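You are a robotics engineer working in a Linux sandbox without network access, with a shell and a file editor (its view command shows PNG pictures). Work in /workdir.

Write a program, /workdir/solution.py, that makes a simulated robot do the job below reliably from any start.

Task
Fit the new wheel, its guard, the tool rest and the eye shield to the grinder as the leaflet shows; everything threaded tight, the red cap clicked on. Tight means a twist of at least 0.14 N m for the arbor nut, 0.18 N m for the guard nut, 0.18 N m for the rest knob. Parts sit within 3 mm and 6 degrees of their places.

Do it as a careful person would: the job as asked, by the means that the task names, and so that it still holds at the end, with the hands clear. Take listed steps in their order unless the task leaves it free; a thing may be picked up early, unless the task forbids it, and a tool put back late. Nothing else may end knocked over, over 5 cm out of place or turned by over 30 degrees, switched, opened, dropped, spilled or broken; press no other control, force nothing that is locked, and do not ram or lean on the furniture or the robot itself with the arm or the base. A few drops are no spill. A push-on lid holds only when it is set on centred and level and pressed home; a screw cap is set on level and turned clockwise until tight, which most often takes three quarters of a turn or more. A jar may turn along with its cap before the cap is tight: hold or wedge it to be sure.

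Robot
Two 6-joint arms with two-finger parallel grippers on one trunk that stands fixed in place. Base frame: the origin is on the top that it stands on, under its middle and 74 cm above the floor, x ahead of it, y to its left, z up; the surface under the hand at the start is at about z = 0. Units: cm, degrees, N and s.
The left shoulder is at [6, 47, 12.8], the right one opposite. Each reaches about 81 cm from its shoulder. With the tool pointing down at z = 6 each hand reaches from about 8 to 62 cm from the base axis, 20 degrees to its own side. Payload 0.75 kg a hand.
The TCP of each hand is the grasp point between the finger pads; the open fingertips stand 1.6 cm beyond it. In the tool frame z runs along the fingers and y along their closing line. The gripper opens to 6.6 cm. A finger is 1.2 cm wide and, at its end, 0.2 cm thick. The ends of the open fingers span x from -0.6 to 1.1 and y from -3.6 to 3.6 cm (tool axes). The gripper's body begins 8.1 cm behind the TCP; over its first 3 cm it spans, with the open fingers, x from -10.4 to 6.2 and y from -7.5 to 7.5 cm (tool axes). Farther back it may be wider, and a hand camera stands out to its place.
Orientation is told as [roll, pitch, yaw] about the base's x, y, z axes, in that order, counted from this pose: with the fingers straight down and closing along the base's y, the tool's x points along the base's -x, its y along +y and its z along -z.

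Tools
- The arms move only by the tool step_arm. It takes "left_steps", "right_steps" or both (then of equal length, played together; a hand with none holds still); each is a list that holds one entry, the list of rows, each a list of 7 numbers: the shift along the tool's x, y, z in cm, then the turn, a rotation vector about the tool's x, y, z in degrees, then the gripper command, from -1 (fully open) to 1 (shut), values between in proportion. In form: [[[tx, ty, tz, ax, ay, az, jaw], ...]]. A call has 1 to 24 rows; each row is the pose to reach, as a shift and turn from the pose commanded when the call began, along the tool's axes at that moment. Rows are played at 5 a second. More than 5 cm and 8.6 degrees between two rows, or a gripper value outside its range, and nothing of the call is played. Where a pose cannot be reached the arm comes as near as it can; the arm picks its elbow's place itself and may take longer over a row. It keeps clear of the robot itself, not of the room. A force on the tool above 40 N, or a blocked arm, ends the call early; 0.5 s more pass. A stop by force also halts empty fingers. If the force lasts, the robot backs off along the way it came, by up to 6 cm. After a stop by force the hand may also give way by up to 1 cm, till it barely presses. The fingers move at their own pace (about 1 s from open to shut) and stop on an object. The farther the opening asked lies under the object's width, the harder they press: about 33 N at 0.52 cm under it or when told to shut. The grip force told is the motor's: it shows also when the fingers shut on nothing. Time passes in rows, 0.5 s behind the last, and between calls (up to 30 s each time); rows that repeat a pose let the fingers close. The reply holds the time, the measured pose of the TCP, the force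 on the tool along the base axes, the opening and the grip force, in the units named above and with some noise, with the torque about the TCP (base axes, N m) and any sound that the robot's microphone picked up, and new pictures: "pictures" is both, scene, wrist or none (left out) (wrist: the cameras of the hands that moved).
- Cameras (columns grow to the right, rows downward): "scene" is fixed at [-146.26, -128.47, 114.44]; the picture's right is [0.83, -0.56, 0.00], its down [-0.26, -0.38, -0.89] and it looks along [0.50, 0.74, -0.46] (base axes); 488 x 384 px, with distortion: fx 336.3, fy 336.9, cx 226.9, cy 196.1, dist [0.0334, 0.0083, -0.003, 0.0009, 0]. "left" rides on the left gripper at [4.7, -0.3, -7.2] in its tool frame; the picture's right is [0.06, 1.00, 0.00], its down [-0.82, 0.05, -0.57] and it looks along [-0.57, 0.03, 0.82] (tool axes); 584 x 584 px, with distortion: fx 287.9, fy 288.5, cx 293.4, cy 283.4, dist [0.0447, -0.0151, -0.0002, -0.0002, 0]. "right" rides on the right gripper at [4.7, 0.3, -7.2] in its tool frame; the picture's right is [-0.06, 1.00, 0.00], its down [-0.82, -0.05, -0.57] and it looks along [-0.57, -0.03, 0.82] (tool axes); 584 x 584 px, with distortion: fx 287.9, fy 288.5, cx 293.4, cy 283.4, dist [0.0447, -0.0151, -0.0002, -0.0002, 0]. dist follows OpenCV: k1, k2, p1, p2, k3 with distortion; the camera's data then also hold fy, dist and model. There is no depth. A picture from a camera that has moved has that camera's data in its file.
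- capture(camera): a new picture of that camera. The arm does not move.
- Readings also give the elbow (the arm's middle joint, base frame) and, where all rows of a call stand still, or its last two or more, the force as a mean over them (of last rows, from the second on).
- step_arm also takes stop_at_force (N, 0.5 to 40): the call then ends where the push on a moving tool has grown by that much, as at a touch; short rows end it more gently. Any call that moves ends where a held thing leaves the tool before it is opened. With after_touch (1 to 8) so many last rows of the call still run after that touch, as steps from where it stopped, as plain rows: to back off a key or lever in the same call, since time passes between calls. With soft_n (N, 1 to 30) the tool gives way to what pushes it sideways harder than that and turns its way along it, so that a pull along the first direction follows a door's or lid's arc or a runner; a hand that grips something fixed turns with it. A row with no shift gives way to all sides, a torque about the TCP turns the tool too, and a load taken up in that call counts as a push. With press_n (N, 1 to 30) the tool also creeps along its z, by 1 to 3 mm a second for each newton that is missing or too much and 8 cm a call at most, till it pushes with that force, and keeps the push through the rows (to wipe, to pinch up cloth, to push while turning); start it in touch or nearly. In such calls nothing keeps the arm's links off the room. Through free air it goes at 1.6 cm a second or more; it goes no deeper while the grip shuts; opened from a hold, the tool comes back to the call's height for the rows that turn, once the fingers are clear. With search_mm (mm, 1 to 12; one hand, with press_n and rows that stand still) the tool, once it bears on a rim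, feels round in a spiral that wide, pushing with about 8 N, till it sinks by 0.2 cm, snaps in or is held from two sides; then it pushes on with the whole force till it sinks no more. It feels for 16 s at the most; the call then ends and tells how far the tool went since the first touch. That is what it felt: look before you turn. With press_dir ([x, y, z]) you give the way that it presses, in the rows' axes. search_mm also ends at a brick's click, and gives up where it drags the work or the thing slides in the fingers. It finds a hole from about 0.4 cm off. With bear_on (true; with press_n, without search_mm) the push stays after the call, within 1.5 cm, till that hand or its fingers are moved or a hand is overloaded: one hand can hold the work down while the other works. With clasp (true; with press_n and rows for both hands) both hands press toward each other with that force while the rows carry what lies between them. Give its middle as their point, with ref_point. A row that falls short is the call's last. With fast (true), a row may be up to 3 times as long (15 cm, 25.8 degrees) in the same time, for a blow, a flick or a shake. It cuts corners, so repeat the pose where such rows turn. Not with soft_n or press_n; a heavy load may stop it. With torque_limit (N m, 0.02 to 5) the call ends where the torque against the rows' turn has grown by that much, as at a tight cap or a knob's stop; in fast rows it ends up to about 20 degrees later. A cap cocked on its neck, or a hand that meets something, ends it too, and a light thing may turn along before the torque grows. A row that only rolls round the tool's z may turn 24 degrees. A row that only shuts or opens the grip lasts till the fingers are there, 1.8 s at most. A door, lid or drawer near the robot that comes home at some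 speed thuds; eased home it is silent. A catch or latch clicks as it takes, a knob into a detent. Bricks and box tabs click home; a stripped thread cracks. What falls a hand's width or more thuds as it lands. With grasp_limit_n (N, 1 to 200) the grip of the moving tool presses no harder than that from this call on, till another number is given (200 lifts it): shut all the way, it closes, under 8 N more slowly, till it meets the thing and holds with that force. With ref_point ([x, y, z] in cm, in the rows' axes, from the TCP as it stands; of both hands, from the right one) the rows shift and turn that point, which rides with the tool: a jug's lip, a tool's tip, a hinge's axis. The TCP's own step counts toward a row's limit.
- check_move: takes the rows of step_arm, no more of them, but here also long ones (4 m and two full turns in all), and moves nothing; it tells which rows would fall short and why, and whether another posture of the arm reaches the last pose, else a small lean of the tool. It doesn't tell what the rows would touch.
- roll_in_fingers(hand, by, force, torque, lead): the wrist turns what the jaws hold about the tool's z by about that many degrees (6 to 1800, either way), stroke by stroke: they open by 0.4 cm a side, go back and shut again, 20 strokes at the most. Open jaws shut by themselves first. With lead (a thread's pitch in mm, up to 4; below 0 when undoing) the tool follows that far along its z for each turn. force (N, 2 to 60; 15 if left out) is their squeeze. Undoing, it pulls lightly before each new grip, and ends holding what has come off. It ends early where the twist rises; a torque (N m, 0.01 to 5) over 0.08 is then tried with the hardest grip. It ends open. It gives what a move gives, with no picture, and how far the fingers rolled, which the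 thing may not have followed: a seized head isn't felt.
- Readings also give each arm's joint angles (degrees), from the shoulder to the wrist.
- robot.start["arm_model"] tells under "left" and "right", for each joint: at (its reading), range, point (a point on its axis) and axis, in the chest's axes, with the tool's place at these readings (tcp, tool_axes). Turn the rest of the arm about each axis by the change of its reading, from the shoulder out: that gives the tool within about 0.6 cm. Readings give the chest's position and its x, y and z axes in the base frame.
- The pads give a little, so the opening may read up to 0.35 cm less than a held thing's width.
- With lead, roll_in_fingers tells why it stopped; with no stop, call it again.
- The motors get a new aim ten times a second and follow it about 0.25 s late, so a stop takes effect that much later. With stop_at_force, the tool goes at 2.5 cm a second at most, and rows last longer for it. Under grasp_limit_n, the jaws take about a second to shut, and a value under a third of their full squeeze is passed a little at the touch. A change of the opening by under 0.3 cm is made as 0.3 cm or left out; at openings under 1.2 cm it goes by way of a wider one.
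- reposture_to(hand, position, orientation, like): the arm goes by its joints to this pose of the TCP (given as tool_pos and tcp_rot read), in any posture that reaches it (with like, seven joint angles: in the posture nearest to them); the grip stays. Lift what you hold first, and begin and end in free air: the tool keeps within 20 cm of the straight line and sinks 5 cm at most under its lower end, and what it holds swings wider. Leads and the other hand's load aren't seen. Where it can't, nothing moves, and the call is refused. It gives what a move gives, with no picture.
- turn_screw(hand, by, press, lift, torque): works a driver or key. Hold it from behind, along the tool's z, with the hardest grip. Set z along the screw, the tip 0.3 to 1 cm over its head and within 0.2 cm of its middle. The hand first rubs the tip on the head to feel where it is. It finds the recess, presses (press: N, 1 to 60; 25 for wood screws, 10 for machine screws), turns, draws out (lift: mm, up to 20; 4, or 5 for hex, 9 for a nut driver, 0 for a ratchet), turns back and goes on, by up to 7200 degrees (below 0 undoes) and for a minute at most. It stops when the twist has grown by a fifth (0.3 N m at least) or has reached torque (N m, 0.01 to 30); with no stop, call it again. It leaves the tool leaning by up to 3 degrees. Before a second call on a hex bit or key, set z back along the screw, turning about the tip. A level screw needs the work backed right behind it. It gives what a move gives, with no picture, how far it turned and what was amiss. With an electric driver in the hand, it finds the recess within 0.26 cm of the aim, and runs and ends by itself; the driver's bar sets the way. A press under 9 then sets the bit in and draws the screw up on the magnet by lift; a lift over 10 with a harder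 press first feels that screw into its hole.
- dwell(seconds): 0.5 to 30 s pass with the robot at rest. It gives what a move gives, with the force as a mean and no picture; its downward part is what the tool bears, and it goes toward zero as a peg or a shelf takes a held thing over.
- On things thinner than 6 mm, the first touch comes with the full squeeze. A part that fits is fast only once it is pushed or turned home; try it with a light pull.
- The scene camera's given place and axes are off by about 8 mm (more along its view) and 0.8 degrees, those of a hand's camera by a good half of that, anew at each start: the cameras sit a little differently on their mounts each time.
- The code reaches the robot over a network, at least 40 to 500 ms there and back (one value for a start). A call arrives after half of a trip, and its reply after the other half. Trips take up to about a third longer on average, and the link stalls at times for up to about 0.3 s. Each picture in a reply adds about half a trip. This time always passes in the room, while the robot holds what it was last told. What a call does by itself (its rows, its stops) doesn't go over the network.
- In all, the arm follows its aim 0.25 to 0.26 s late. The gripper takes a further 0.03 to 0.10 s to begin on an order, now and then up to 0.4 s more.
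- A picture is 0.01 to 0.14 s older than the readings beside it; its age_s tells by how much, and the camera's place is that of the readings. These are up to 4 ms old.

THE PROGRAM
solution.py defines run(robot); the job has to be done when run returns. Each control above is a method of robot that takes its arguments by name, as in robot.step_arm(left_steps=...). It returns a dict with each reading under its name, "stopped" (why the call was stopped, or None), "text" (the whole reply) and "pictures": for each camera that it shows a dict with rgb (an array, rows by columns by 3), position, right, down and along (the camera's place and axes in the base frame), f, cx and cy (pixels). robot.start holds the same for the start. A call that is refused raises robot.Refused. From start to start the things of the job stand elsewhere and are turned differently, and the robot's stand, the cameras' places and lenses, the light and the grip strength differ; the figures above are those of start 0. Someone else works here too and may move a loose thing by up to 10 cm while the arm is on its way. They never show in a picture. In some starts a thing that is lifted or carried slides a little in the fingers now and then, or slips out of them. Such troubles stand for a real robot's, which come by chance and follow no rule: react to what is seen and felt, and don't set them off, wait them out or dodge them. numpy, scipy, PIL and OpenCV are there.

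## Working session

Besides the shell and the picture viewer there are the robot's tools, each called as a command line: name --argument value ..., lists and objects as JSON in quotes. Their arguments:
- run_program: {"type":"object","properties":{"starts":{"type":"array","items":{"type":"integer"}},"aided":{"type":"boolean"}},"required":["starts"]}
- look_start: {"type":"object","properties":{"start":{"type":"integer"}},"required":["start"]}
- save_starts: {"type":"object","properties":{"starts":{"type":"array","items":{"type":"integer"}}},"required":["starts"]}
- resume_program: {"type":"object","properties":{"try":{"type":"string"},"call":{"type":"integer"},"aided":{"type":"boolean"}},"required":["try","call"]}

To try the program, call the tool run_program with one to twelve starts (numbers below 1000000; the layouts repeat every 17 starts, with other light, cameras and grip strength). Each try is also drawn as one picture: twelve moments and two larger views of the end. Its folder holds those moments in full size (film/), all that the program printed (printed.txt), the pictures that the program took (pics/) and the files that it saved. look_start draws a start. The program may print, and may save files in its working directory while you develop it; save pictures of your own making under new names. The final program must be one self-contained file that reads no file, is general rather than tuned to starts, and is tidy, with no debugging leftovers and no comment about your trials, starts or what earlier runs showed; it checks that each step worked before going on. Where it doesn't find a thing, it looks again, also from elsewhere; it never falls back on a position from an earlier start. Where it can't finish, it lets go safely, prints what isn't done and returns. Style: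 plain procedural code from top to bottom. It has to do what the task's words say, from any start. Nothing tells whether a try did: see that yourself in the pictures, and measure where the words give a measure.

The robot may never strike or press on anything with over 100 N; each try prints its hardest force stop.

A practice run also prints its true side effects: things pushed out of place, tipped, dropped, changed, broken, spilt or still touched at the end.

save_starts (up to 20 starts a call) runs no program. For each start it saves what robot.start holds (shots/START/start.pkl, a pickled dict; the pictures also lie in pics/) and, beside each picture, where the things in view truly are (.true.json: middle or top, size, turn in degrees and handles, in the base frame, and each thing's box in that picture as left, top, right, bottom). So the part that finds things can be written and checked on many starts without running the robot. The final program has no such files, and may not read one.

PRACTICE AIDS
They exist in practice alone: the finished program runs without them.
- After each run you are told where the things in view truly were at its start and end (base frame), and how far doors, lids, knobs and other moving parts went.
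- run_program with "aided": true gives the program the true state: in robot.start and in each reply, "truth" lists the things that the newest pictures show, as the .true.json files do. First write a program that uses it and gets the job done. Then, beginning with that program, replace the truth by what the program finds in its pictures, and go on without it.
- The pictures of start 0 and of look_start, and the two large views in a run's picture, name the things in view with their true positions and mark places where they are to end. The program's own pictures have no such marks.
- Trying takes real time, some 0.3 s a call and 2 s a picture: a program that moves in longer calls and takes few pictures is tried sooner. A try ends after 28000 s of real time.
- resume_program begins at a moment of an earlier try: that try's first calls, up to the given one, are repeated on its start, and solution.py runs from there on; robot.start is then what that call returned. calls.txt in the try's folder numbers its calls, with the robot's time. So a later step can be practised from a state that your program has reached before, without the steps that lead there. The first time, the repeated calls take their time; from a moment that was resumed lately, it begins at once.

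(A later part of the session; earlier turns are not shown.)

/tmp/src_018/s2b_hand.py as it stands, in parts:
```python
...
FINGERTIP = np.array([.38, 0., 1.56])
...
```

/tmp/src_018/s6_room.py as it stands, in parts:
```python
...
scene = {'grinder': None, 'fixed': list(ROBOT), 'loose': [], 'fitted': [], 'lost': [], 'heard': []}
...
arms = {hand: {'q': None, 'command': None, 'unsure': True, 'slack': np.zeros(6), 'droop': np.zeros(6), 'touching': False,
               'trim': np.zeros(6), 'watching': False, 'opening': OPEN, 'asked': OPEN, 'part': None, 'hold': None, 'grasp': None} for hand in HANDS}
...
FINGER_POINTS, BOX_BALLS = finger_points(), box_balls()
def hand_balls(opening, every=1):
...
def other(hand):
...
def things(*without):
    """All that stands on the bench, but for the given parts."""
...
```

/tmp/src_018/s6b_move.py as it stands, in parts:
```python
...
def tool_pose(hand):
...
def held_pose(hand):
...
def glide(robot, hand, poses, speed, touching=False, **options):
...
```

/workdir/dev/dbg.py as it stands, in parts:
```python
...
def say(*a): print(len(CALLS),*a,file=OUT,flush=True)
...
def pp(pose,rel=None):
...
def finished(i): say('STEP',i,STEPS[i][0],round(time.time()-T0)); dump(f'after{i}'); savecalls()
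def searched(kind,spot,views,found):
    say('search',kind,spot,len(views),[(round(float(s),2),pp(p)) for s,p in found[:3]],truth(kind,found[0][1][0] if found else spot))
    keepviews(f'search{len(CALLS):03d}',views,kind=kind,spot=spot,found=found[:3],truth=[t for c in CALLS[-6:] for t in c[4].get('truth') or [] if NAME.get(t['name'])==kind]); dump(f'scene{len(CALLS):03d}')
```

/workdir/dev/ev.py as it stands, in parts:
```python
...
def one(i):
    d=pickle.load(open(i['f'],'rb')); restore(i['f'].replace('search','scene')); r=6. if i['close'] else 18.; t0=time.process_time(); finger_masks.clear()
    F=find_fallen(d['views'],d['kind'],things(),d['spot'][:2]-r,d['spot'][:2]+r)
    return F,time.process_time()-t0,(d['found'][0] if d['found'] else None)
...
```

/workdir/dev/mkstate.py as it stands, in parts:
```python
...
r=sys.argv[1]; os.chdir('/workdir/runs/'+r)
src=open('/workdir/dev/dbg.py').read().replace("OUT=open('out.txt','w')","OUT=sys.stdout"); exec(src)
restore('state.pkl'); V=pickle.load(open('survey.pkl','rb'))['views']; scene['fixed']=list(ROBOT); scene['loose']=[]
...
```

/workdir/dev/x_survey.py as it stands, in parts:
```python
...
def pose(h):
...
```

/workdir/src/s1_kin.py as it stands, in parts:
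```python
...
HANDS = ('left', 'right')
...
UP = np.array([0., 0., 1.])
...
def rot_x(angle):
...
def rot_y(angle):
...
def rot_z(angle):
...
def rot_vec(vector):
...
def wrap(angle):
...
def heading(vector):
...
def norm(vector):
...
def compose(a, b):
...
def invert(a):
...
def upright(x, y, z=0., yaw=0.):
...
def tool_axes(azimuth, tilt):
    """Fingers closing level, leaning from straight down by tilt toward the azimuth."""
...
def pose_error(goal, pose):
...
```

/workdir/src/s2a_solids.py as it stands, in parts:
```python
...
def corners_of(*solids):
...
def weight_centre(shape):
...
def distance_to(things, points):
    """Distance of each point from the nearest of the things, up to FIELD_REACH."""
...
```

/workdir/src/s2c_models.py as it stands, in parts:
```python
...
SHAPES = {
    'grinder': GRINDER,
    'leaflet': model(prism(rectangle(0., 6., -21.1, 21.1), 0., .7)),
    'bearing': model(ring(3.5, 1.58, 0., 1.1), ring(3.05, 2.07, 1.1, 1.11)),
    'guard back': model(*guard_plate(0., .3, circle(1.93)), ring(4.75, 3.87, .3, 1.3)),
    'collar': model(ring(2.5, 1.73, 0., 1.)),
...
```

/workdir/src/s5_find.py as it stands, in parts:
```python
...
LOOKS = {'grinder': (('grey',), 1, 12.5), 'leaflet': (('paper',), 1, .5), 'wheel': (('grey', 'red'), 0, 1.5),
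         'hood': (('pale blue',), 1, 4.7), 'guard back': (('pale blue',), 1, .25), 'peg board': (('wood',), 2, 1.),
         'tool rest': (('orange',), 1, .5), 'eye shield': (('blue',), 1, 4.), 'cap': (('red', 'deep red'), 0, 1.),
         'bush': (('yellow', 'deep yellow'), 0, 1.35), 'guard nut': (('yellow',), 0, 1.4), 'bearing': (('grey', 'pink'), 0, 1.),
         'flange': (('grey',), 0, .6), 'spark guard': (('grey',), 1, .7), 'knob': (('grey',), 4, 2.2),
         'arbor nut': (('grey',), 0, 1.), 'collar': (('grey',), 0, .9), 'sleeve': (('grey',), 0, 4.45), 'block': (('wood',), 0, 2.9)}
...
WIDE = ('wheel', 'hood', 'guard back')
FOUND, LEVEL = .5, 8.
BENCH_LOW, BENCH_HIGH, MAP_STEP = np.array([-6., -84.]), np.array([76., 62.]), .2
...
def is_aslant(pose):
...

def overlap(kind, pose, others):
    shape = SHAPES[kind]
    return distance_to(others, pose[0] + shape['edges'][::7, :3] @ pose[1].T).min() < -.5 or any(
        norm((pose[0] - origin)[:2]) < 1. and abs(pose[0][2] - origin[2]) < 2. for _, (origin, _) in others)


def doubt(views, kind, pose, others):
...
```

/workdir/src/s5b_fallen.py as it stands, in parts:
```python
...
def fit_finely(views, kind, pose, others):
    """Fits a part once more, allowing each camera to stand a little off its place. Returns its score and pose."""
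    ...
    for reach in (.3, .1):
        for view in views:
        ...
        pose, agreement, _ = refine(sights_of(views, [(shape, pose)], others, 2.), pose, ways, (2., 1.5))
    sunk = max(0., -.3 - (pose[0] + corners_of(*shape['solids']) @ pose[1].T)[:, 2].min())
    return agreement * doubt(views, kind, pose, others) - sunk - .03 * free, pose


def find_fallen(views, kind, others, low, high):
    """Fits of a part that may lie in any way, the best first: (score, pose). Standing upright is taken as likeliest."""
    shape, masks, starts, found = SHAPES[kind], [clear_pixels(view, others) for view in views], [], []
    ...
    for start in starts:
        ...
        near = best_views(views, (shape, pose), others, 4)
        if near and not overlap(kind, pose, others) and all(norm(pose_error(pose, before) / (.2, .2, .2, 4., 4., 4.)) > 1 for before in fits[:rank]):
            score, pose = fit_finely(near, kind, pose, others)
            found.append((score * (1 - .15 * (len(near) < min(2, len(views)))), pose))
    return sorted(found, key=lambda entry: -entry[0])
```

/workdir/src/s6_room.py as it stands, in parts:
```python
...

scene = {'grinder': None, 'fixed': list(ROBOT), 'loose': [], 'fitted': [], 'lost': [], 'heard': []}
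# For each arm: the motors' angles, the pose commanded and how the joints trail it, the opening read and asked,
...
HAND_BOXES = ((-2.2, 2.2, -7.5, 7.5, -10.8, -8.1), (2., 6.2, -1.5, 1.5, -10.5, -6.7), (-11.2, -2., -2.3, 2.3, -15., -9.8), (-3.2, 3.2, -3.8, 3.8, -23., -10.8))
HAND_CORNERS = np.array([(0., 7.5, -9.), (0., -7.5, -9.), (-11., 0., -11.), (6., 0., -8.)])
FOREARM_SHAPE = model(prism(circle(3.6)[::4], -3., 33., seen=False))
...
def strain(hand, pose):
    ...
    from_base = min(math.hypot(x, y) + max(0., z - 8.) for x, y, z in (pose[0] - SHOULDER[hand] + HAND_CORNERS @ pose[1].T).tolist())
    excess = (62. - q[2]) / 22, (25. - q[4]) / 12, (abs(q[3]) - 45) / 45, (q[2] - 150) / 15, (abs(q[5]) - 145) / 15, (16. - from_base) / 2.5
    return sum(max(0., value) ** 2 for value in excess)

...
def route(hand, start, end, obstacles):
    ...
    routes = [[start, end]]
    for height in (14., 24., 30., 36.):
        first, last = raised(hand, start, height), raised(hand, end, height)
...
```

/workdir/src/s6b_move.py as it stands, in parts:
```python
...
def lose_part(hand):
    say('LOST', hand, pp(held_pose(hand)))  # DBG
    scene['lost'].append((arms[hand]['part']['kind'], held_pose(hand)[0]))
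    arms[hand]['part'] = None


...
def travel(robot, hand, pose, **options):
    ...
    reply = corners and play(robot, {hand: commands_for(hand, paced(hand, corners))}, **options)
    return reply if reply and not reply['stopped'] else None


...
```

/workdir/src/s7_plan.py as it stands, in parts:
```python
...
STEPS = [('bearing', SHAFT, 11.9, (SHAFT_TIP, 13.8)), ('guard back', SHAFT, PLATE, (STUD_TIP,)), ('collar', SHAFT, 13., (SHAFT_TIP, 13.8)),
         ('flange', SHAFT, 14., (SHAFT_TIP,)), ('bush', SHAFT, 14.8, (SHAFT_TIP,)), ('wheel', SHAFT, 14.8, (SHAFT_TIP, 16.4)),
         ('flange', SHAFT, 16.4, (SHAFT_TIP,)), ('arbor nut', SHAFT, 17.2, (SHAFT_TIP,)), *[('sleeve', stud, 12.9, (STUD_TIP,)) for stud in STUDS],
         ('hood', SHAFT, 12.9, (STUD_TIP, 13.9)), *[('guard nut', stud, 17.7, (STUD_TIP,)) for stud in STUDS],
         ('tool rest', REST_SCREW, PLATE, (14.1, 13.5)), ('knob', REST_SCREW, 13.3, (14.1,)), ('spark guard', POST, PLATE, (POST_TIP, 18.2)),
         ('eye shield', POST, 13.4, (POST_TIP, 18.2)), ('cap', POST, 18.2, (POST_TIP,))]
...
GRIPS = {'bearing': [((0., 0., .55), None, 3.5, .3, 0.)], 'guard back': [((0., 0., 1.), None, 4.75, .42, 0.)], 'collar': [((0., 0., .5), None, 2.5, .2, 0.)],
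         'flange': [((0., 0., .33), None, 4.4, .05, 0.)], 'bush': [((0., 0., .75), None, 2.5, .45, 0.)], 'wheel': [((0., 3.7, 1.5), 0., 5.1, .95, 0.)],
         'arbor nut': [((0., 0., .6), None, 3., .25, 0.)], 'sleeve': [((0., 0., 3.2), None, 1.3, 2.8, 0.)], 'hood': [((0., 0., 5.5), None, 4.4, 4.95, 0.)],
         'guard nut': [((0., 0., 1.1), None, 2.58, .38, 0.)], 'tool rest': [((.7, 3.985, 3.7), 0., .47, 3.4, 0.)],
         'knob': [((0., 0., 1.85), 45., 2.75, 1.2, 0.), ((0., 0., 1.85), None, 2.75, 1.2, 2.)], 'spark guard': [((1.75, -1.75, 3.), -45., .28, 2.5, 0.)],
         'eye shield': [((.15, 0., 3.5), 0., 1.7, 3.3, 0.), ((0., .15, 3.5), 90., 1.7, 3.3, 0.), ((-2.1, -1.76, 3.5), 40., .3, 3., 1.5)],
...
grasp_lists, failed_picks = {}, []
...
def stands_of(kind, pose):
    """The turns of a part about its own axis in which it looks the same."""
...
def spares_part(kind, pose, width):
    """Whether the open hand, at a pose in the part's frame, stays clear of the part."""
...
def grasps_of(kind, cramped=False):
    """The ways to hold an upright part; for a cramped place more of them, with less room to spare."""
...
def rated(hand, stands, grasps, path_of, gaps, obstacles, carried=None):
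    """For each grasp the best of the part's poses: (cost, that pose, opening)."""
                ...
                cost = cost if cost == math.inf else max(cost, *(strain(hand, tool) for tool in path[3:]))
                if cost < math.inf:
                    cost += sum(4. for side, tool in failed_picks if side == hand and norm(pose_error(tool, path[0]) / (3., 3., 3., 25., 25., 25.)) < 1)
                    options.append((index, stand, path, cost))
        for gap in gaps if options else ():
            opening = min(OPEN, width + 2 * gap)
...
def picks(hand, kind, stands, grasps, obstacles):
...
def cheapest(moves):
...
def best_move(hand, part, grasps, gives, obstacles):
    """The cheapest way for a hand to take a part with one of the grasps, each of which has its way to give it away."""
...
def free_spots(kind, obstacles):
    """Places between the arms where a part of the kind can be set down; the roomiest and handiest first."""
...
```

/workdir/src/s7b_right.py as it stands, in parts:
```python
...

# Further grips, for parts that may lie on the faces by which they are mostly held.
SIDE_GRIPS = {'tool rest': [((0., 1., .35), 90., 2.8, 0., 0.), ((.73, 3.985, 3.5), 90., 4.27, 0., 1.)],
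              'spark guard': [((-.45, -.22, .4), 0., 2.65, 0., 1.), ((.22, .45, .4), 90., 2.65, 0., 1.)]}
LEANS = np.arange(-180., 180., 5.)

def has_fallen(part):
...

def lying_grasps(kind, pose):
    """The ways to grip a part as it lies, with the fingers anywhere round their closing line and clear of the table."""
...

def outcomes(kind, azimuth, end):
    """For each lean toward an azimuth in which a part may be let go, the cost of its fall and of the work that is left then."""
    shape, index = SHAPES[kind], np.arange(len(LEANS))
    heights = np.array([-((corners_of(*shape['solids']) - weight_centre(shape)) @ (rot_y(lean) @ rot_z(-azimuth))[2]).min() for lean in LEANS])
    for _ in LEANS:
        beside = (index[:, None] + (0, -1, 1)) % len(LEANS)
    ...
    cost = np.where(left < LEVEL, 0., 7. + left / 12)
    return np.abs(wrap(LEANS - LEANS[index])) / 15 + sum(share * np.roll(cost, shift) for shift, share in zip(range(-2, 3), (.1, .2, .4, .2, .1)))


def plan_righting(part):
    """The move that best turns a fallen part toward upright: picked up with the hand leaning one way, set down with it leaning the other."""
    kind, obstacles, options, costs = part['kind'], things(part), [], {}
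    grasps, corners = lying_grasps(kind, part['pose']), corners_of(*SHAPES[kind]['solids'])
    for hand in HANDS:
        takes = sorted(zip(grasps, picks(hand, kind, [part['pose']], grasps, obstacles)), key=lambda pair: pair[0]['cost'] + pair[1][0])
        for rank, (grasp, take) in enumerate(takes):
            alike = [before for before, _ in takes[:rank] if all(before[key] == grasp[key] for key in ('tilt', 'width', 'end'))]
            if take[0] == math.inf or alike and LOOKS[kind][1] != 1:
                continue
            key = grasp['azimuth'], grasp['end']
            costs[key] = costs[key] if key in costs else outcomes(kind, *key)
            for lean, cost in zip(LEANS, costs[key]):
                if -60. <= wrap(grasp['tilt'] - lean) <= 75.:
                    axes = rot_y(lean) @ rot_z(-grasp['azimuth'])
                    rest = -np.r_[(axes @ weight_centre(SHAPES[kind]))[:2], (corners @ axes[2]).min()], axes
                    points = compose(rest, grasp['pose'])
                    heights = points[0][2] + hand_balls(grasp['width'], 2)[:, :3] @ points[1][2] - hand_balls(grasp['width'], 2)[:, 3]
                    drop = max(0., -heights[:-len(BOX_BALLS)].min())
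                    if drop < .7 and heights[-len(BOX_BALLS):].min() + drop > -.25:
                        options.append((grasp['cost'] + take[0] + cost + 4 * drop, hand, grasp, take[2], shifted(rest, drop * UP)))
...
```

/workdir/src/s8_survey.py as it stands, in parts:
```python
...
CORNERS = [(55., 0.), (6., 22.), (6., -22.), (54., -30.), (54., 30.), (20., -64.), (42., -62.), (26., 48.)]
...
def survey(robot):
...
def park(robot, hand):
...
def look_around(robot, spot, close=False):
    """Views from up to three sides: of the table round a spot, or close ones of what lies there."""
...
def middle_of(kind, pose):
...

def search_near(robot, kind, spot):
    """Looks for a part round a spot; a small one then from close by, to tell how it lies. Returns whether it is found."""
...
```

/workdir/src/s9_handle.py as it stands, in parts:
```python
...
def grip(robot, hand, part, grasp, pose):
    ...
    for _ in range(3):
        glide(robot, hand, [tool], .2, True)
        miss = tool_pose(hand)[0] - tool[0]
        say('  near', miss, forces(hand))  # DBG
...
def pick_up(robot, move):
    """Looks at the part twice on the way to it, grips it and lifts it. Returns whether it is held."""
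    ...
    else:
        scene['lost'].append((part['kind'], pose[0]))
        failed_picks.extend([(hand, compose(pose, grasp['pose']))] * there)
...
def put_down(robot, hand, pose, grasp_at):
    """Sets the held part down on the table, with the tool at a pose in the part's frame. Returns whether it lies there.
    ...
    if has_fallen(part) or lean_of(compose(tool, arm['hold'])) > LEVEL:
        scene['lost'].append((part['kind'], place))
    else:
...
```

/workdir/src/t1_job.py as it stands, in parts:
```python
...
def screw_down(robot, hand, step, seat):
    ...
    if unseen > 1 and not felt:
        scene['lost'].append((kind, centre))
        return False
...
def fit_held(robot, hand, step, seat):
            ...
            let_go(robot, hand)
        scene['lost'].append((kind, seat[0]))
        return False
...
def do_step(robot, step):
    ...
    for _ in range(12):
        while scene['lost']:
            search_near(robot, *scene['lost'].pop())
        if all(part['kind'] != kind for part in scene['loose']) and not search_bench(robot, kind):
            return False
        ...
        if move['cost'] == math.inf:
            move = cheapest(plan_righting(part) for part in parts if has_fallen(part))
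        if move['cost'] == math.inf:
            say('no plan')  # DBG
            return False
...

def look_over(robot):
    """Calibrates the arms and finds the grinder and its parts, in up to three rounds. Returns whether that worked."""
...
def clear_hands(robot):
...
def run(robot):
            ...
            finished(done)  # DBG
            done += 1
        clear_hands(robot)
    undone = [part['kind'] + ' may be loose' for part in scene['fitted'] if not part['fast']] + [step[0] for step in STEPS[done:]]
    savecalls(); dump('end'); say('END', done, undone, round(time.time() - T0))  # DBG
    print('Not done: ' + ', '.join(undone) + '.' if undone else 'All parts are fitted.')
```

```bash
cd /workdir; for k in 'spark guard' 'tool rest' 'eye shield'; do for s in 0 1 2 3 4 5 6 8 9 10 11; do grep -a -A12 "===== $k" runs/019_start$s/out.txt | grep -a '=====\|picked\|LOST\|search' | sed 's/picked F.* w /w /; s/  */ /g; s/search.*true/->/; s/===== //; s/\[[^]]*\]//g; s/ rot//' | awk -v s=$s '/(left|right) -?[0-9]+\(/{printf "\n%s: ",s} {$1=""; printf "%s |",$0}' ; done; done | grep -v '^$' | cut -c1-190
```

```text
3:  spark guard 4.9 right 47(-26)>-35 l92.1 y164 to l10.0 y30 | w 2.03 g 23.0 | LOST right l42.3 y-57 | -> z-1.5 y144 t92 | -> z-1.5 y144 t92 |
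3:  spark guard 4.6 right -16(-26)>55 l91.2 y140 to l20.0 y100 | LOST right l91.1 y141 | -> z-1.5 y149 t92 | -> z-1.5 y149 t92 |
3:  spark guard 4.6 right -17(-26)>55 l91.6 y144 to l20.0 y100 | LOST right l91.8 y145 | -> z-1.5 y164 t92 | -> z-1.5 y164 t92 |
3:  spark guard 4.0 right -36(-26)>50 l91.0 y161 to l5.0 y100 | LOST right l91.3 y161 | -> z-1.5 y179 t92 | -> z-1.5 y179 t92 |
3:  spark guard 4.9 right -37(-26)>50 l91.5 y175 to l5.0 y100 | LOST right l91.5 y175 | -> z-1.5 y-158 t92 | -> z-1.5 y-158 t92 |
4:  spark guard 17.3 right 49(-27)>50 l91.1 y-109 to l90.0 y100 | w 2.49 g 33.1 | -> z-1.5 y24 t92 | -> z-1.5 y24 t92 |
4:  spark guard 4.4 left 28(27)>-45 l92.3 y19 to l20.0 y-120 | w 2.46 g 33.0 | LOST left l20.2 y-120 | -> z0.0 y-104 t0 | -> z0.0 y-104 t0 |
6:  spark guard 3.3 right -39(27)>50 l93.2 y175 to l5.0 y-110 | w 2.51 g 32.5 | -> z0.0 y148 t0 | -> z0.0 y148 t0 |
9:  spark guard 5.6 right 4(-25)>60 l90.9 y-159 to l35.0 y100 | LOST right l90.6 y-157 | -> z-1.5 y-155 t92 | -> z-1.5 y-155 t92 |
9:  spark guard 5.5 right 9(-26)>60 l90.9 y-159 to l40.0 y100 | LOST right l91.0 y-157 | -> z-1.5 y-155 t92 | -> z-1.5 y-155 t92 |
9:  spark guard 5.8 right 8(-26)>60 l91.5 y-160 to l40.0 y100 | LOST right l91.1 y-158 | -> z-1.5 y-155 t92 | -> z-1.5 y-155 t92 |
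10:  spark guard 4.7 right -39(26)>50 l93.2 y-4 to l5.0 y-170 | w 2.42 g 32.6 | -> z0.0 y90 t0 | -> z0.0 y90 t0 |
1:  tool rest 1.3 right 30(0)>-40 l90.4 y-109 to l20.0 y70 | w 2.69 g 21.9 | -> z0.0 y-20 t0 | -> z0.0 y-20 t0 |
2:  tool rest 1.3 right -41(17)>50 l90.7 y16 to l0.0 y120 | w 0.39 g 30.1 | -> z0.0 y29 t0 | -> z0.0 y29 t0 |
3:  tool rest 3.0 right -44(-1)>75 l139.1 y-98 to l20.0 y30 | w 4.21 g 23.0 | -> z0.0 y-64 t0 | -> z0.0 y-64 t0 |
4:  tool rest 0.7 right -45(17)>45 l89.7 y46 to l0.0 y-60 | w 0.39 g 33.3 | -> z0.0 y-151 t0 | -> z0.0 y-151 t0 |
9:  tool rest 8.6 right 8(0)>60 l92.2 y125 to l40.0 y-110 | w 2.69 g 32.7 | -> z0.0 y159 t0 | -> z0.0 y159 t0 |
10:  tool rest 0.8 right -37(16)>55 l92.0 y-160 to l0.0 y-20 | w 0.39 g 33.3 | -> z0.0 y-109 t0 | -> z0.0 y-109 t0 |
0:  eye shield 5.4 left -15(41)>65 l89.8 y175 to l10.0 y40 | w 1.66 g 32.9 | -> z-3.2 y-93 t94 | -> z-3.2 y-93 t94 |
0:  eye shield 2.8 left -25(-35)>65 l94.4 y95 to l5.0 y-50 | w 1.68 g 32.8 | -> z0.0 y-142 t0 | -> z0.0 y-142 t0 |
2:  eye shield 12.3 left -42(2)>75 l177.4 y-156 to l65.0 y-180 | w 1.71 g 30.1 | -> z-3.6 y83 t90 | -> z-3.6 y83 t90 |
2:  eye shield 5.3 left 23(-42)>-55 l92.4 y-95 to l15.0 y20 | w 1.65 g 30.2 | -> z0.0 y-69 t0 | -> z0.0 y-69 t0 |
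4:  eye shield 5.4 left 30(-42)>-50 l89.9 y-97 to l10.0 y60 | w 1.65 g 33.2 | -> z0.0 y-30 t0 | -> z0.0 y-30 t0 |
4:  eye shield 15.0 left -35(0)>55 l179.5 y141 to l90.0 y-30 | w 1.65 g 32.8 | -> z-3.6 y150 t90 | -> z-3.6 y150 t90 |
5:  eye shield 5.4 left -11(42)>70 l90.9 y80 to l10.0 y-120 | w 1.65 g 30.7 | -> z-3.6 y123 t90 | -> z-3.6 y123 t90 |
5:  eye shield 5.1 left -11(42)>70 l90.8 y-56 to l10.0 y-120 | w 1.65 g 31.0 | -> z0.0 y151 t0 | -> z0.0 y151 t0 |
5:  eye shield 12.4 left -42(1)>75 l177.6 y-38 to l65.0 y-120 | w 1.76 g 31.0 | -> z-3.3 y156 t90 | -> z-3.3 y156 t90 |
5:  eye shield 3.0 left -20(-32)>65 l90.3 y-24 to l5.0 y-30 | w 1.67 g 30.9 | -> z0.0 y-120 t0 | -> z0.0 y-120 t0 |
6:  eye shield 9.5 left -19(-41)>-60 l90.9 y68 to l50.0 y0 | w 1.67 g 33.1 | -> z-3.6 y-108 t90 | -> z-3.6 y-108 t90 |
6:  eye shield 9.1 left -19(-41)>-60 l90.9 y72 to l50.0 y0 | w 1.67 g 32.8 | -> z-3.6 y-111 t90 | -> z-3.6 y-111 t90 |
6:  eye shield 8.0 left -19(-41)>-60 l90.9 y70 to l50.0 y0 | w 1.65 g 33.5 | -> z-3.6 y-108 t90 | -> z-3.6 y-108 t90 |
6:  eye shield 9.8 left -18(-42)>-60 l91.8 y74 to l50.0 y0 | -> z-3.6 y-108 t90 |
6:  eye shield 13.3 left 33(42)>75 l91.7 y74 to l50.0 y80 | w 1.65 g 33.0 | -> z-3.6 y-29 t90 | -> z-3.6 y-29 t90 |
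8:  eye shield 5.2 left -12(43)>70 l91.8 y-16 to l10.0 y40 | w 1.66 g 33.1 | -> z0.0 y-49 t0 | -> z0.0 y-49 t0 |
8:  eye shield 15.0 left 27(-1)>-60 l177.6 y121 to l95.0 y-140 | w 1.69 g 32.9 | -> z-3.3 y-41 t90 | -> z-3.3 y-41 t90 |
8:  eye shield 3.1 left -36(-33)>50 l90.5 y138 to l5.0 y-10 | w 1.67 g 33.2 | -> z0.0 y-99 t0 | -> |
11:  eye shield 3.1 left -33(-33)>55 l92.1 y102 to l5.0 y-70 | -> z-3.3 y-79 t90 | -> z-3.3 y-79 t90 |
11:  eye shield 5.2 left -8(33)>-60 l92.0 y102 to l40.0 y-90 | w 1.68 g 23.0 | -> z-3.3 y120 t90 | -> z-3.3 y120 t90 |
11:  eye shield 2.8 left 14(31)>-55 l85.2 y-64 to l15.0 y-90 | w 1.68 g 23.1 | -> z0.0 y176 t0 | -> z0.0 y176 t0 |
```

```bash
cd /workdir; grep -n "def rot_x\|def tool_axes\|def heading\|def lean_of\|def yaw_of\|def shifted\|def upright\|def wrap" -A3 src/s1_kin.py | head -50
python3 - <<'E'
p='src/s7b_right.py'; s=open(p).read()
i=s.index('# Further grips'); j=s.index('LEANS =')
s=s[:i]+'''# Further grips, for parts that may lie on the faces by which they are mostly held; and where plates are gripped across their thickness.
SIDE_GRIPS = {'tool rest': [((0., 1., .35), 90., 2.8, 0., 0.), ((.73, 3.985, 3.5), 90., 4.27, 0., 1.)],
              'spark guard': [((-.45, -.22, .4), 0., 2.65, 0., 6.), ((.22, .45, .4), 90., 2.65, 0., 6.)]}
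PLATES = {'spark guard': (-.1, .1, .4), 'tool rest': (0., 1.2, .35)}
'''+s[j:]
s=s.replace("LEANS = np.arange(-180., 180., 5.)","LEANS, LYING_GAP = np.arange(-180., 180., 5.), .55")
i=s.index('def lying_grasps'); j=s.index('def outcomes')
s=s[:i]+'''def closing_lines(kind, pose):
    """The lines along which the fingers can close on a part: (middle, axes with y along the line, width, drawback, the end that is to come up)."""
    centre, repeats = weight_centre(SHAPES[kind]), LOOKS[kind][1]
    middle = np.array(PLATES.get(kind, (0., 0., SHAPES[kind]['high'][2] / 2)))
    lines = [(middle, rot_vec((side, 0., 0.)), 2 * middle[2], 1., 1) for side in (-90., 90.)]
    for middle, direction, width, _, drawback in GRIPS[kind] + SIDE_GRIPS.get(kind, []):
        if direction is not None:
            sides = direction + np.arange(0., 360., 90. if repeats == 4 else 180.)
        else:
            sides = heading(pose[1][2]) + np.arange(0., 360., 180. if is_aslant(pose) else 20.)
        lines += [(centre + end * (middle - centre), rot_z(side), width, drawback, end) for side in sides for end in (1, -1)[:1 + (kind == 'sleeve')]]
    return lines


def lying_grasps(kind, pose):
    """The ways to grip a part as it lies, with the fingers anywhere round their closing line and clear of the table."""
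    grasps = []
    for middle, frame, width, drawback, end in closing_lines(kind, pose):
        fingers = hand_balls(width + 2 * LYING_GAP)[:-len(BOX_BALLS), :3]
        for tilt in LEANS:
            axes = pose[1] @ frame @ tool_axes(0., tilt)
            position = pose[0] + pose[1] @ middle - axes @ (FINGERTIP - (0., 0., .6))
            rise = max(0., .05 - (position + fingers @ axes.T)[:, 2].min())
            at = compose(invert(pose), (position + rise * UP, axes))
            if axes[2, 2] < -.35 and abs(axes[2, 1]) < .8 and rise < .7 and spares_part(kind, at, width):
                grasps.append({'pose': at, 'width': width, 'tilt': tilt * (frame[2, 2] > .5), 'end': end, 'leeway': .3,
                               'cost': drawback + 2 * rise + 8 * axes[2, 1] ** 2})
    return grasps


@functools.lru_cache(None)
'''+s[j:]
s=s.replace('''    """For each lean toward an azimuth in which a part may be let go, the cost of its fall and of the work that is left then."""
    shape, index = SHAPES[kind], np.arange(len(LEANS))
    heights = np.array([-((corners_of(*shape['solids']) - weight_centre(shape)) @ (rot_y(lean) @ rot_z(-azimuth))[2]).min() for lean in LEANS])
''','''    """For each lean toward an azimuth in which a part may be let go: its pose on the table, and the cost of its fall and of the work that is left then."""
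    centre, index = weight_centre(SHAPES[kind]), np.arange(len(LEANS))
    turns = np.array([rot_y(lean) @ rot_z(-azimuth) for lean in LEANS])
    heights = -((corners_of(*SHAPES[kind]['solids']) - centre) @ turns[:, 2].T).min(0)
''')
s=s.replace('''    return np.abs(wrap(LEANS - LEANS[index])) / 15 + sum(share * np.roll(cost, shift) for shift, share in zip(range(-2, 3), (.1, .2, .4, .2, .1)))
''','''    cost = sum(share * np.roll(cost, shift) for shift, share in zip(range(-2, 3), (.1, .2, .4, .2, .1)))
    return heights[:, None] * UP - turns @ centre, turns, cost + np.abs(wrap(LEANS - LEANS[index])) / 15


def releases(kind, grasp):
    """The poses, but for their place and turn on the table, in which a part held with the grasp can be let go: (cost, pose)."""
    (position, axes), balls, found = grasp['pose'], hand_balls(grasp['width'], 2), []
    about_line = heading(axes[:, 1]) + 90. if abs(axes[2, 1]) < .5 else heading(axes[:, 2])
    for azimuth in about_line + np.arange(0., 180., 45.):
        origins, turns, costs = outcomes(kind, round(azimuth) % 180, grasp['end'])
        heights = origins[:, 2] + (position + balls[:, :3] @ axes.T) @ turns[:, 2].T - balls[:, 3:]
        drops, (_, roll, down) = np.maximum(0., -heights[:-len(BOX_BALLS)].min(0)), -(turns[:, 2] @ axes).T
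        costs = costs + 4 * drops + 3 * roll ** 2 + (np.maximum(0., .65 - down) / .3) ** 2
        free = (drops < .7) & (heights[-len(BOX_BALLS):].min(0) + drops > -.25) & (down > .25)
        found += [(costs[index], (origins[index] + drops[index] * UP, turns[index])) for index in np.flatnonzero(free)]
    return found
''')
i=s.index('def plan_righting')
s=s[:i]+'''def plan_righting(part):
    """The move that best turns a fallen part toward upright: picked up with the hand leaning one way, set down with it leaning the other."""
    kind, obstacles, options = part['kind'], things(part), []
    grasps = lying_grasps(kind, part['pose'])
    for hand in HANDS:
        takes = rated(hand, [part['pose']], grasps, pick_path, (LYING_GAP,), obstacles, kind)
        takes = sorted(zip(grasps, takes), key=lambda pair: pair[0]['cost'] + pair[1][0])
        for rank, (grasp, take) in enumerate(takes):
            alike = any(all(before[key] == grasp[key] for key in ('tilt', 'width', 'end')) for before, _ in takes[:rank])
            if take[0] < math.inf and not (alike and LOOKS[kind][1] != 1):
                options += [(grasp['cost'] + take[0] + cost, hand, grasp, take[2], rest) for cost, rest in releases(kind, grasp)]
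    best, spots = {'cost': math.inf}, free_spots(kind, obstacles)
    for rank, (cost, hand, grasp, opening, rest) in enumerate(sorted(options, key=lambda option: option[0])[:600]):
        if cost < best['cost'] - .5 and (rank < 150 or best['cost'] == math.inf):
            stands = [compose(upright(*spot, yaw), rest) for spot in spots for yaw in np.arange(0., 360., 20.)]
            give, stand, _ = rated(hand, stands, [grasp], pick_path, (.6,), obstacles, kind)[0]
            if cost + give < best['cost']:
                best = {'cost': cost + give, 'hand': hand, 'part': part, 'grasp': grasp, 'stand': part['pose'], 'opening': opening, 'to': stand, 'staged': True}
    return best
'''
open(p,'w').write(s)
E
head -20 src/s1_kin.py; cat /tmp/t7.py
```

```text
33:def rot_x(angle):
34-    c, s = math.cos(math.radians(angle)), math.sin(math.radians(angle))
35-    return np.array([[1., 0., 0.], [0., c, -s], [0., s, c]])
36-
--
56:def wrap(angle):
57-    return (angle + 180.) % 360. - 180.
58-
59-
60:def heading(vector):
61-    return math.degrees(math.atan2(vector[1], vector[0]))
62-
63-
--
76:def shifted(pose, by):
77-    return pose[0] + np.asarray(by, float), pose[1]
78-
79-
80:def upright(x, y, z=0., yaw=0.):
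81-    return np.array([x, y, z], float), rot_z(yaw)
82-
83-
84:def yaw_of(pose):
85-    return heading(pose[1][:, 0])
86-
87-
88:def lean_of(pose):
89-    return math.degrees(math.acos(max(-1., min(1., pose[1][2, 2]))))
90-
91-
92:def tool_axes(azimuth, tilt):
93-    """Fingers closing level, leaning from straight down by tilt toward the azimuth."""
94-    return rot_z(azimuth) @ rot_y(-tilt) @ TOOL_DOWN
95-
"""Fits wheel, guard, tool rest and eye shield to a bench grinder with two arms.

The arms first look the bench over and calibrate themselves on what they see. Then each part of
the leaflet is found, picked up, measured in the fingers, set on its pin and checked in place.
Lengths are in cm, angles in degrees. A pose is a pair (position, rotation matrix) in the base frame.
"""
import math
import re

import cv2
import numpy as np
from scipy.spatial import ConvexHull
from scipy.spatial.transform import Rotation

cv2.setNumThreads(1)

# ----------------------------------------------------------------------------- geometry of the arms

HANDS = ('left', 'right')
SHOULDER = {'left': np.array([6., 47., 12.81]), 'right': np.array([6., -47., 12.81])}
exec(open('/workdir/dev/load.py').read())
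restore('/workdir/runs/018_start2/after7.pkl'); rng=np.random.default_rng(int(sys.argv[1]))
for kind in sys.argv[2:] or ['sleeve','guard nut','knob','cap','collar','flange','bearing','tool rest','spark guard','eye shield']:
    for rest in rests_of(kind):
        if lean_of(rest)<LEVEL: continue
        out=[]; t=time.time()
        for k in range(3):
            while True:
                p=compose(upright(rng.uniform(15,50),rng.uniform(-45,40),0,rng.uniform(0,360)),rest)
                if distance_to(things(),p[0]+corners_of(*SHAPES[kind]['solids'])@p[1].T).min()>2: break
            m=plan_righting({'kind':kind,'pose':p})
            if m['cost']==math.inf: out.append('none'); continue
            t0=compose(p,m['grasp']['pose'])[1]; t1=compose(m['to'],m['grasp']['pose'])[1]
            f=lambda R:round(math.degrees(math.atan2(-R[2,0],-R[2,2])))
            out.append(f"c{m['cost']:.1f} {f(t0)}({round(math.degrees(math.asin(t0[2,1])))})>{f(t1)} l{lean_of(m['to']):.0f}")
        print(kind,round(lean_of(rest)),round(heading(rest[1][2])),out,round((time.time()-t)/3,1))
```

```bash
cd /workdir; python3 - <<'E'
def sub(p,*pairs):
    s=open(p).read()
    for a,b in zip(pairs[::2],pairs[1::2]):
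        assert s.count(a)==1,(p,a,s.count(a))
        s=s.replace(a,b)
    open(p,'w').write(s)
open('dev/ed.py','w').write('''def sub(p,*pairs):
    p='/workdir/'+p; s=open(p).read()
    for a,b in zip(pairs[::2],pairs[1::2]):
        assert s.count(a)==1,(p,a,s.count(a))
        s=s.replace(a,b)
    open(p,'w').write(s)
def between(p,a,b,new):
    p='/workdir/'+p; s=open(p).read(); i=s.index(a); j=s.index(b,i) if b else len(s); open(p,'w').write(s[:i]+new+s[j:])
''')
exec(open('dev/ed.py').read())
sub('src/s1_kin.py','import math\n','import functools\nimport math\n')
sub('src/s7b_right.py','rot_vec((side, 0., 0.))','rot_x(side)')
sub('src/s6_room.py',"'lost': [], 'heard': []}","'lost': [], 'heard': [], 'knocked': {}}",
 "(6., 0., -8.)])","(6., 0., -8.), (0., 2.5, 1.6), (0., -2.5, 1.6)])",
 "(16. - from_base) / 2.5","(16.3 - from_base) / 2",
 "for height in (14., 24., 30., 36.):","for height in (14., 22., 24., 27., 30., 36.):")
sub('src/s6b_move.py',"""    scene['lost'].append((arms[hand]['part']['kind'], held_pose(hand)[0]))
    arms[hand]['part'] = None
""","""    kind, arms[hand]['part'] = arms[hand]['part']['kind'], None
    for block in [part for part in scene['loose'] if part['kind'] == 'block' and kind == 'wheel']:
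        scene['loose'] = [part for part in scene['loose'] if part is not block]
        scene['knocked'].setdefault('block', block['pose'])
        scene['lost'].append(('block', block['pose']))
    scene['lost'].append((kind, held_pose(hand)))
""",
"""    return reply if reply and not reply['stopped'] else None
""","""    return reply if reply and not reply['stopped'] and norm(tool_pose(hand)[0] - pose[0]) < 3. else None
""")
sub('src/s7_plan.py',"""                if cost < math.inf:
                    cost += sum(4. for side, tool in failed_picks if side == hand and norm(pose_error(tool, path[0]) / (3., 3., 3., 25., 25., 25.)) < 1)
                    options.append((index, stand, path, cost))
""","""                failures = sum(side == hand and norm(pose_error(tool, path[0]) / (3., 3., 3., 25., 25., 25.)) < 1 for side, tool in failed_picks)
                if cost < math.inf and failures < 3:
                    options.append((index, stand, path, cost + 4 * failures))
""")
sub('src/s9_handle.py',"""        glide(robot, hand, [tool], .2, True)
        miss =""","""        if glide(robot, hand, [tool], .2, True)['stopped']:
            return False
        miss =""",
"scene['lost'].append((part['kind'], pose[0]))","scene['lost'].append((part['kind'], pose))",
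"scene['lost'].append((part['kind'], place))","scene['lost'].append((part['kind'], held_pose(hand)))")
sub('src/t1_job.py',"scene['lost'].append((kind, centre))","scene['lost'].append((kind, seat))","scene['lost'].append((kind, seat[0]))","scene['lost'].append((kind, seat))",
"""        while scene['lost']:
            search_near(robot, *scene['lost'].pop())
""","""        find_lost(robot)
""",
"""            move = cheapest(plan_righting(part) for part in parts if has_fallen(part))
""","""            move = cheapest(plan_righting(part) for part in parts if has_fallen(part))
            failed_picks.extend((move['hand'], compose(move[end], move['grasp']['pose'])) for end in ('stand', 'to') if end in move)
""",
"""def look_over(robot):""",'''def put_back(robot, kind, home):
    """Returns a thing that a falling part may have knocked away to its place. Returns whether it stands there."""
    for _ in range(5):
        find_lost(robot)
        if all(part['kind'] != kind for part in scene['loose']) and not search_near(robot, kind, home):
            return False
        part = next(part for part in scene['loose'] if part['kind'] == kind)
        grasps, obstacles = grasps_of(kind), things(part)
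        if has_fallen(part):
            move = plan_righting(part)
        elif norm((part['pose'][0] - home[0])[:2]) < 3.:
            return True
        else:
            move = cheapest(best_move(hand, part, grasps, picks(hand, kind, stands_of(kind, home), grasps, obstacles), obstacles) for hand in HANDS)
        if move['cost'] == math.inf:
            return False
        say('===== back', kind, round(move['cost'], 2), move['hand'], pp(move['stand']), pp(move['to']))  # DBG
        park(robot, other(move['hand']))
        if pick_up(robot, move):
            put_down(robot, move['hand'], move['to'], invert(arms[move['hand']]['hold']))
        clear_hands(robot)
    return False


def look_over(robot):''',
"""            done += 1
        clear_hands(robot)
    undone = [part['kind'] + ' may be loose' for part in scene['fitted'] if not part['fast']] + [step[0] for step in STEPS[done:]]
""","""            done += 1
        clear_hands(robot)
    undone = [kind + ' may be out of place' for kind, home in scene['knocked'].items() if not put_back(robot, kind, home)]
    undone += [part['kind'] + ' may be loose' for part in scene['fitted'] if not part['fast']] + [step[0] for step in STEPS[done:]]
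    clear_hands(robot)
""")
between('src/s8_survey.py','def search_near',None,'''def look_closely(robot, kind, score, pose, expected):
    """Looks at what seems to be a part from close by, to tell how it lies. Returns whether it is the part."""
    if kind not in WIDE or score < .62:
        spot = middle_of(kind, pose)
        scene['loose'].append({'kind': kind, 'pose': pose})
        views = look_around(robot, spot, kind not in WIDE)
        scene['loose'].pop()
        found = find_fallen(views, kind, things(), spot[:2] - 7., spot[:2] + 7., expected)
        searched(kind, spot, views, found, expected)  # DBG
        score, pose = found[0] if found and (found[0][0] > FOUND or score < .68) else (score, pose)
    if score > FOUND:
        scene['loose'].append({'kind': kind, 'pose': pose, 'checked': True})
    return score > FOUND


def likeliest(kind, found, count):
    """The best of the fits, one for each place."""
    chosen = []
    for score, pose in found:
        if score > .36 and all(norm(middle_of(kind, pose) - middle_of(kind, before)) > 5. for _, before in chosen):
            chosen.append((score, pose))
    return chosen[:count]


def search_near(robot, kind, expected):
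    """Looks for a part round the pose in which it was last. Returns whether it is found."""
    views = look_around(robot, expected[0])
    found = find_fallen(views, kind, things(), expected[0][:2] - 22., expected[0][:2] + 22., expected)
    searched(kind, expected[0], views, found, expected)  # DBG
    return any(look_closely(robot, kind, score, pose, expected) for score, pose in likeliest(kind, found, 2))


def find_lost(robot):
    while scene['lost']:
        search_near(robot, *scene['lost'].pop())


def search_bench(robot, kind):
    """Looks the whole bench over again for a part, then closely at what resembles it and into the corners. Returns whether it is found."""
    if not all([park(robot, hand) for hand in HANDS]):
        return False
    views = survey(robot)
    found = find_fallen(views, kind, things(), BENCH_LOW, BENCH_HIGH, upright(0., 0.))
    searched(kind, np.zeros(3), views, found, upright(0., 0.))  # DBG
    return (any(look_closely(robot, kind, score, pose, upright(0., 0.)) for score, pose in likeliest(kind, found, 3))
            or any(search_near(robot, kind, upright(*spot)) for spot in CORNERS))
''')
sub('src/s5b_fallen.py',"""    sunk = max(0., -.3 - (pose[0] + corners_of(*shape['solids']) @ pose[1].T)[:, 2].min())
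    return agreement * doubt(views, kind, pose, others) - sunk - .03 * free, pose""",
"""    corners = pose[0] + corners_of(*shape['solids']) @ pose[1].T
    afloat = min(corners[:, 2].min(), distance_to(others, corners).min()) * (kind not in WIDE)
    return agreement * doubt(views, kind, pose, others) - max(0., -.3 - corners[:, 2].min(), .4 * (afloat - .3) * free) - .02 * free, pose""",
"def find_fallen(views, kind, others, low, high):","def find_fallen(views, kind, others, low, high, expected):",
"Standing upright is taken as likeliest.","Leaning as in the expected pose is taken as likeliest.",
"found.append((score * (1 - .15 * (len(near) < min(2, len(views)))), pose))","found.append((score * (1 - .15 * (len(near) < min(2, len(views)))) + .04 * (pose[1][:, 2] @ expected[1][:, 2] > .7), pose))",
"not overlap(kind, pose, others) and","not overlap(kind, pose, others, 1.) and")
sub('src/s5_find.py',"def overlap(kind, pose, others):","def overlap(kind, pose, others, depth=.5):","@ pose[1].T).min() < -.5 or any(","@ pose[1].T).min() < -depth or any(")
sub('dev/dbg.py',"def searched(kind,spot,views,found):","def searched(kind,spot,views,found,expected):","found=found[:3],","found=found[:3],expected=expected,")
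sub('dev/ev.py',"    F=find_fallen(d['views'],d['kind'],things(),d['spot'][:2]-r,d['spot'][:2]+r)",
"    if d['kind']=='wheel': scene['loose']=[p for p in scene['loose'] if p['kind']!='block']\n    F=find_fallen(d['views'],d['kind'],things(),d['spot'][:2]-r,d['spot'][:2]+r,(0,np.zeros((3,3))))")
E
export OMP_NUM_THREADS=1 OPENBLAS_NUM_THREADS=1; (timeout 500 python3 /tmp/t7.py 1 'spark guard' 'eye shield' 'tool rest' collar 'guard nut' cap sleeve knob > /tmp/o1.txt 2>&1 &); timeout 550 python3 dev/ev.py close cap wheel 5:334 9:245 2:246 7:369 7:352 4:318 4:292 8:239 5:183 7:334 3:188 1:146 5:162; cat /tmp/o1.txt
```

```text
cap 7 low [0.72 0.77 0.78] margin [0.14 0.2  0.21 0.24] cpu 2.6 []
eye shield 11 low [0.65 0.67 0.7 ] margin [0.08 0.08 0.1  0.1 ] cpu 11.0 []
knob 0 low [1] margin [1] cpu 2.8 ['5:334 t90 0.00<0.39 l0']
spark guard 1 low [0.57 1.  ] margin [0.27 1.  ] cpu 10.2 []
wheel 6 low [0.69 0.7  0.72] margin [0.32 0.4  0.41 0.43] cpu 4.4 []
spark guard 91 -155 ['c5.4 -20(1)>0 l40', 'c5.5 -30(1)>0 l35', 'c5.6 -25(1)>0 l45'] 1.3
spark guard 91 65 ['c5.5 -30(-1)>0 l35', 'c5.4 -40(1)>0 l40', 'c5.7 -25(-1)>0 l35'] 1.0
spark guard 121 -90 ['c8.4 -35(31)>0 l45', 'c5.7 50(-37)>-55 l25', 'c8.8 40(-37)>-55 l35'] 0.8
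spark guard 121 0 ['c7.7 0(31)>0 l40', 'c7.3 20(37)>-55 l55', 'c7.7 -15(-37)>60 l55'] 0.7
spark guard 131 -45 ['c4.0 21(0)>-55 l55', 'c3.7 21(0)>-55 l55', 'c2.5 -41(0)>55 l35'] 1.2
spark guard 90 135 ['c2.0 -5(0)>65 l20', 'c0.3 -30(0)>60 l0', 'c5.8 -30(0)>0 l40'] 1.4
eye shield 90 122 ['c5.0 0(32)>-60 l30', 'c2.6 -35(-32)>55 l0', 'c5.3 -5(32)>-60 l35'] 0.8
eye shield 90 -42 ['c5.2 -35(42)>55 l0', 'c5.4 22(0)>0 l35', 'c4.4 40(-42)>-50 l0'] 0.8
eye shield 180 180 ['c14.5 -40(0)>50 l90', 'c16.8 -25(0)>65 l90', 'c15.1 -25(0)>65 l90'] 0.8
tool rest 90 -90 ['c0.6 -35(0)>50 l5', 'c0.6 -40(0)>45 l5', 'c5.8 0(0)>65 l25'] 1.2
tool rest 90 0 ['c1.4 -15(0)>65 l10', 'c5.3 -10(0)>-60 l50', 'c0.0 -45(0)>45 l0'] 0.7
tool rest 139 90 ['c6.9 39(0)>-60 l40', 'c3.6 49(0)>-60 l30', 'c4.7 29(0)>-60 l50'] 0.9
tool rest 90 164 ['c0.6 40(-16)>-50 l0', 'c0.6 40(-16)>-50 l0', 'c0.9 -30(16)>60 l0'] 0.9
collar 90 -51 ['c0.7 -35(0)>50 l175', 'c0.7 -30(0)>50 l10', 'c0.9 -40(0)>45 l5'] 1.0
guard nut 180 0 ['c15.7 50(0)>-40 l90', 'c15.5 -35(0)>55 l90', 'c15.7 50(0)>-40 l90'] 2.8
guard nut 49 -27 ['c0.0 9(0)>-40 l0', 'c0.1 -9(0)>40 l0', 'c0.1 -9(0)>40 l0'] 0.9
guard nut 90 -141 ['c1.4 -20(0)>55 l15', 'c0.0 -40(0)>50 l0', 'c11.0 10(0)>-45 l35'] 0.6
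cap 180 0 ['c14.9 -40(0)>50 l90', 'c14.9 -40(0)>50 l90', 'c14.9 -40(0)>50 l90'] 2.0
cap 90 141 ['c2.8 0(0)>50 l40', 'c0.0 -40(0)>50 l0', 'c5.6 5(0)>-45 l40'] 0.7
cap 131 96 ['none', 'c9.7 -26(0)>55 l50', 'c10.5 -11(41)>0 l40'] 0.6
sleeve 90 171 ['c0.7 -40(0)>50 l0', 'none', 'c0.4 40(0)>-50 l180'] 0.9
knob 180 180 ['c17.0 -40(0)>45 l95', 'c14.8 -40(0)>55 l85', 'c14.8 -40(0)>55 l85'] 2.6
knob 77 -45 ['c0.0 -42(0)>35 l0', 'c0.0 -42(0)>35 l0', 'c13.6 -3(0)>-45 l35'] 0.9
knob 70 -14 ['c2.0 -40(0)>30 l0', 'c2.2 25(0)>-45 l0', 'c6.1 7(29)>-45 l15'] 0.7
knob 129 -45 ['c13.7 9(0)>-40 l80', 'c3.9 -44(0)>60 l25', 'c13.7 1(0)>50 l80'] 0.6
```

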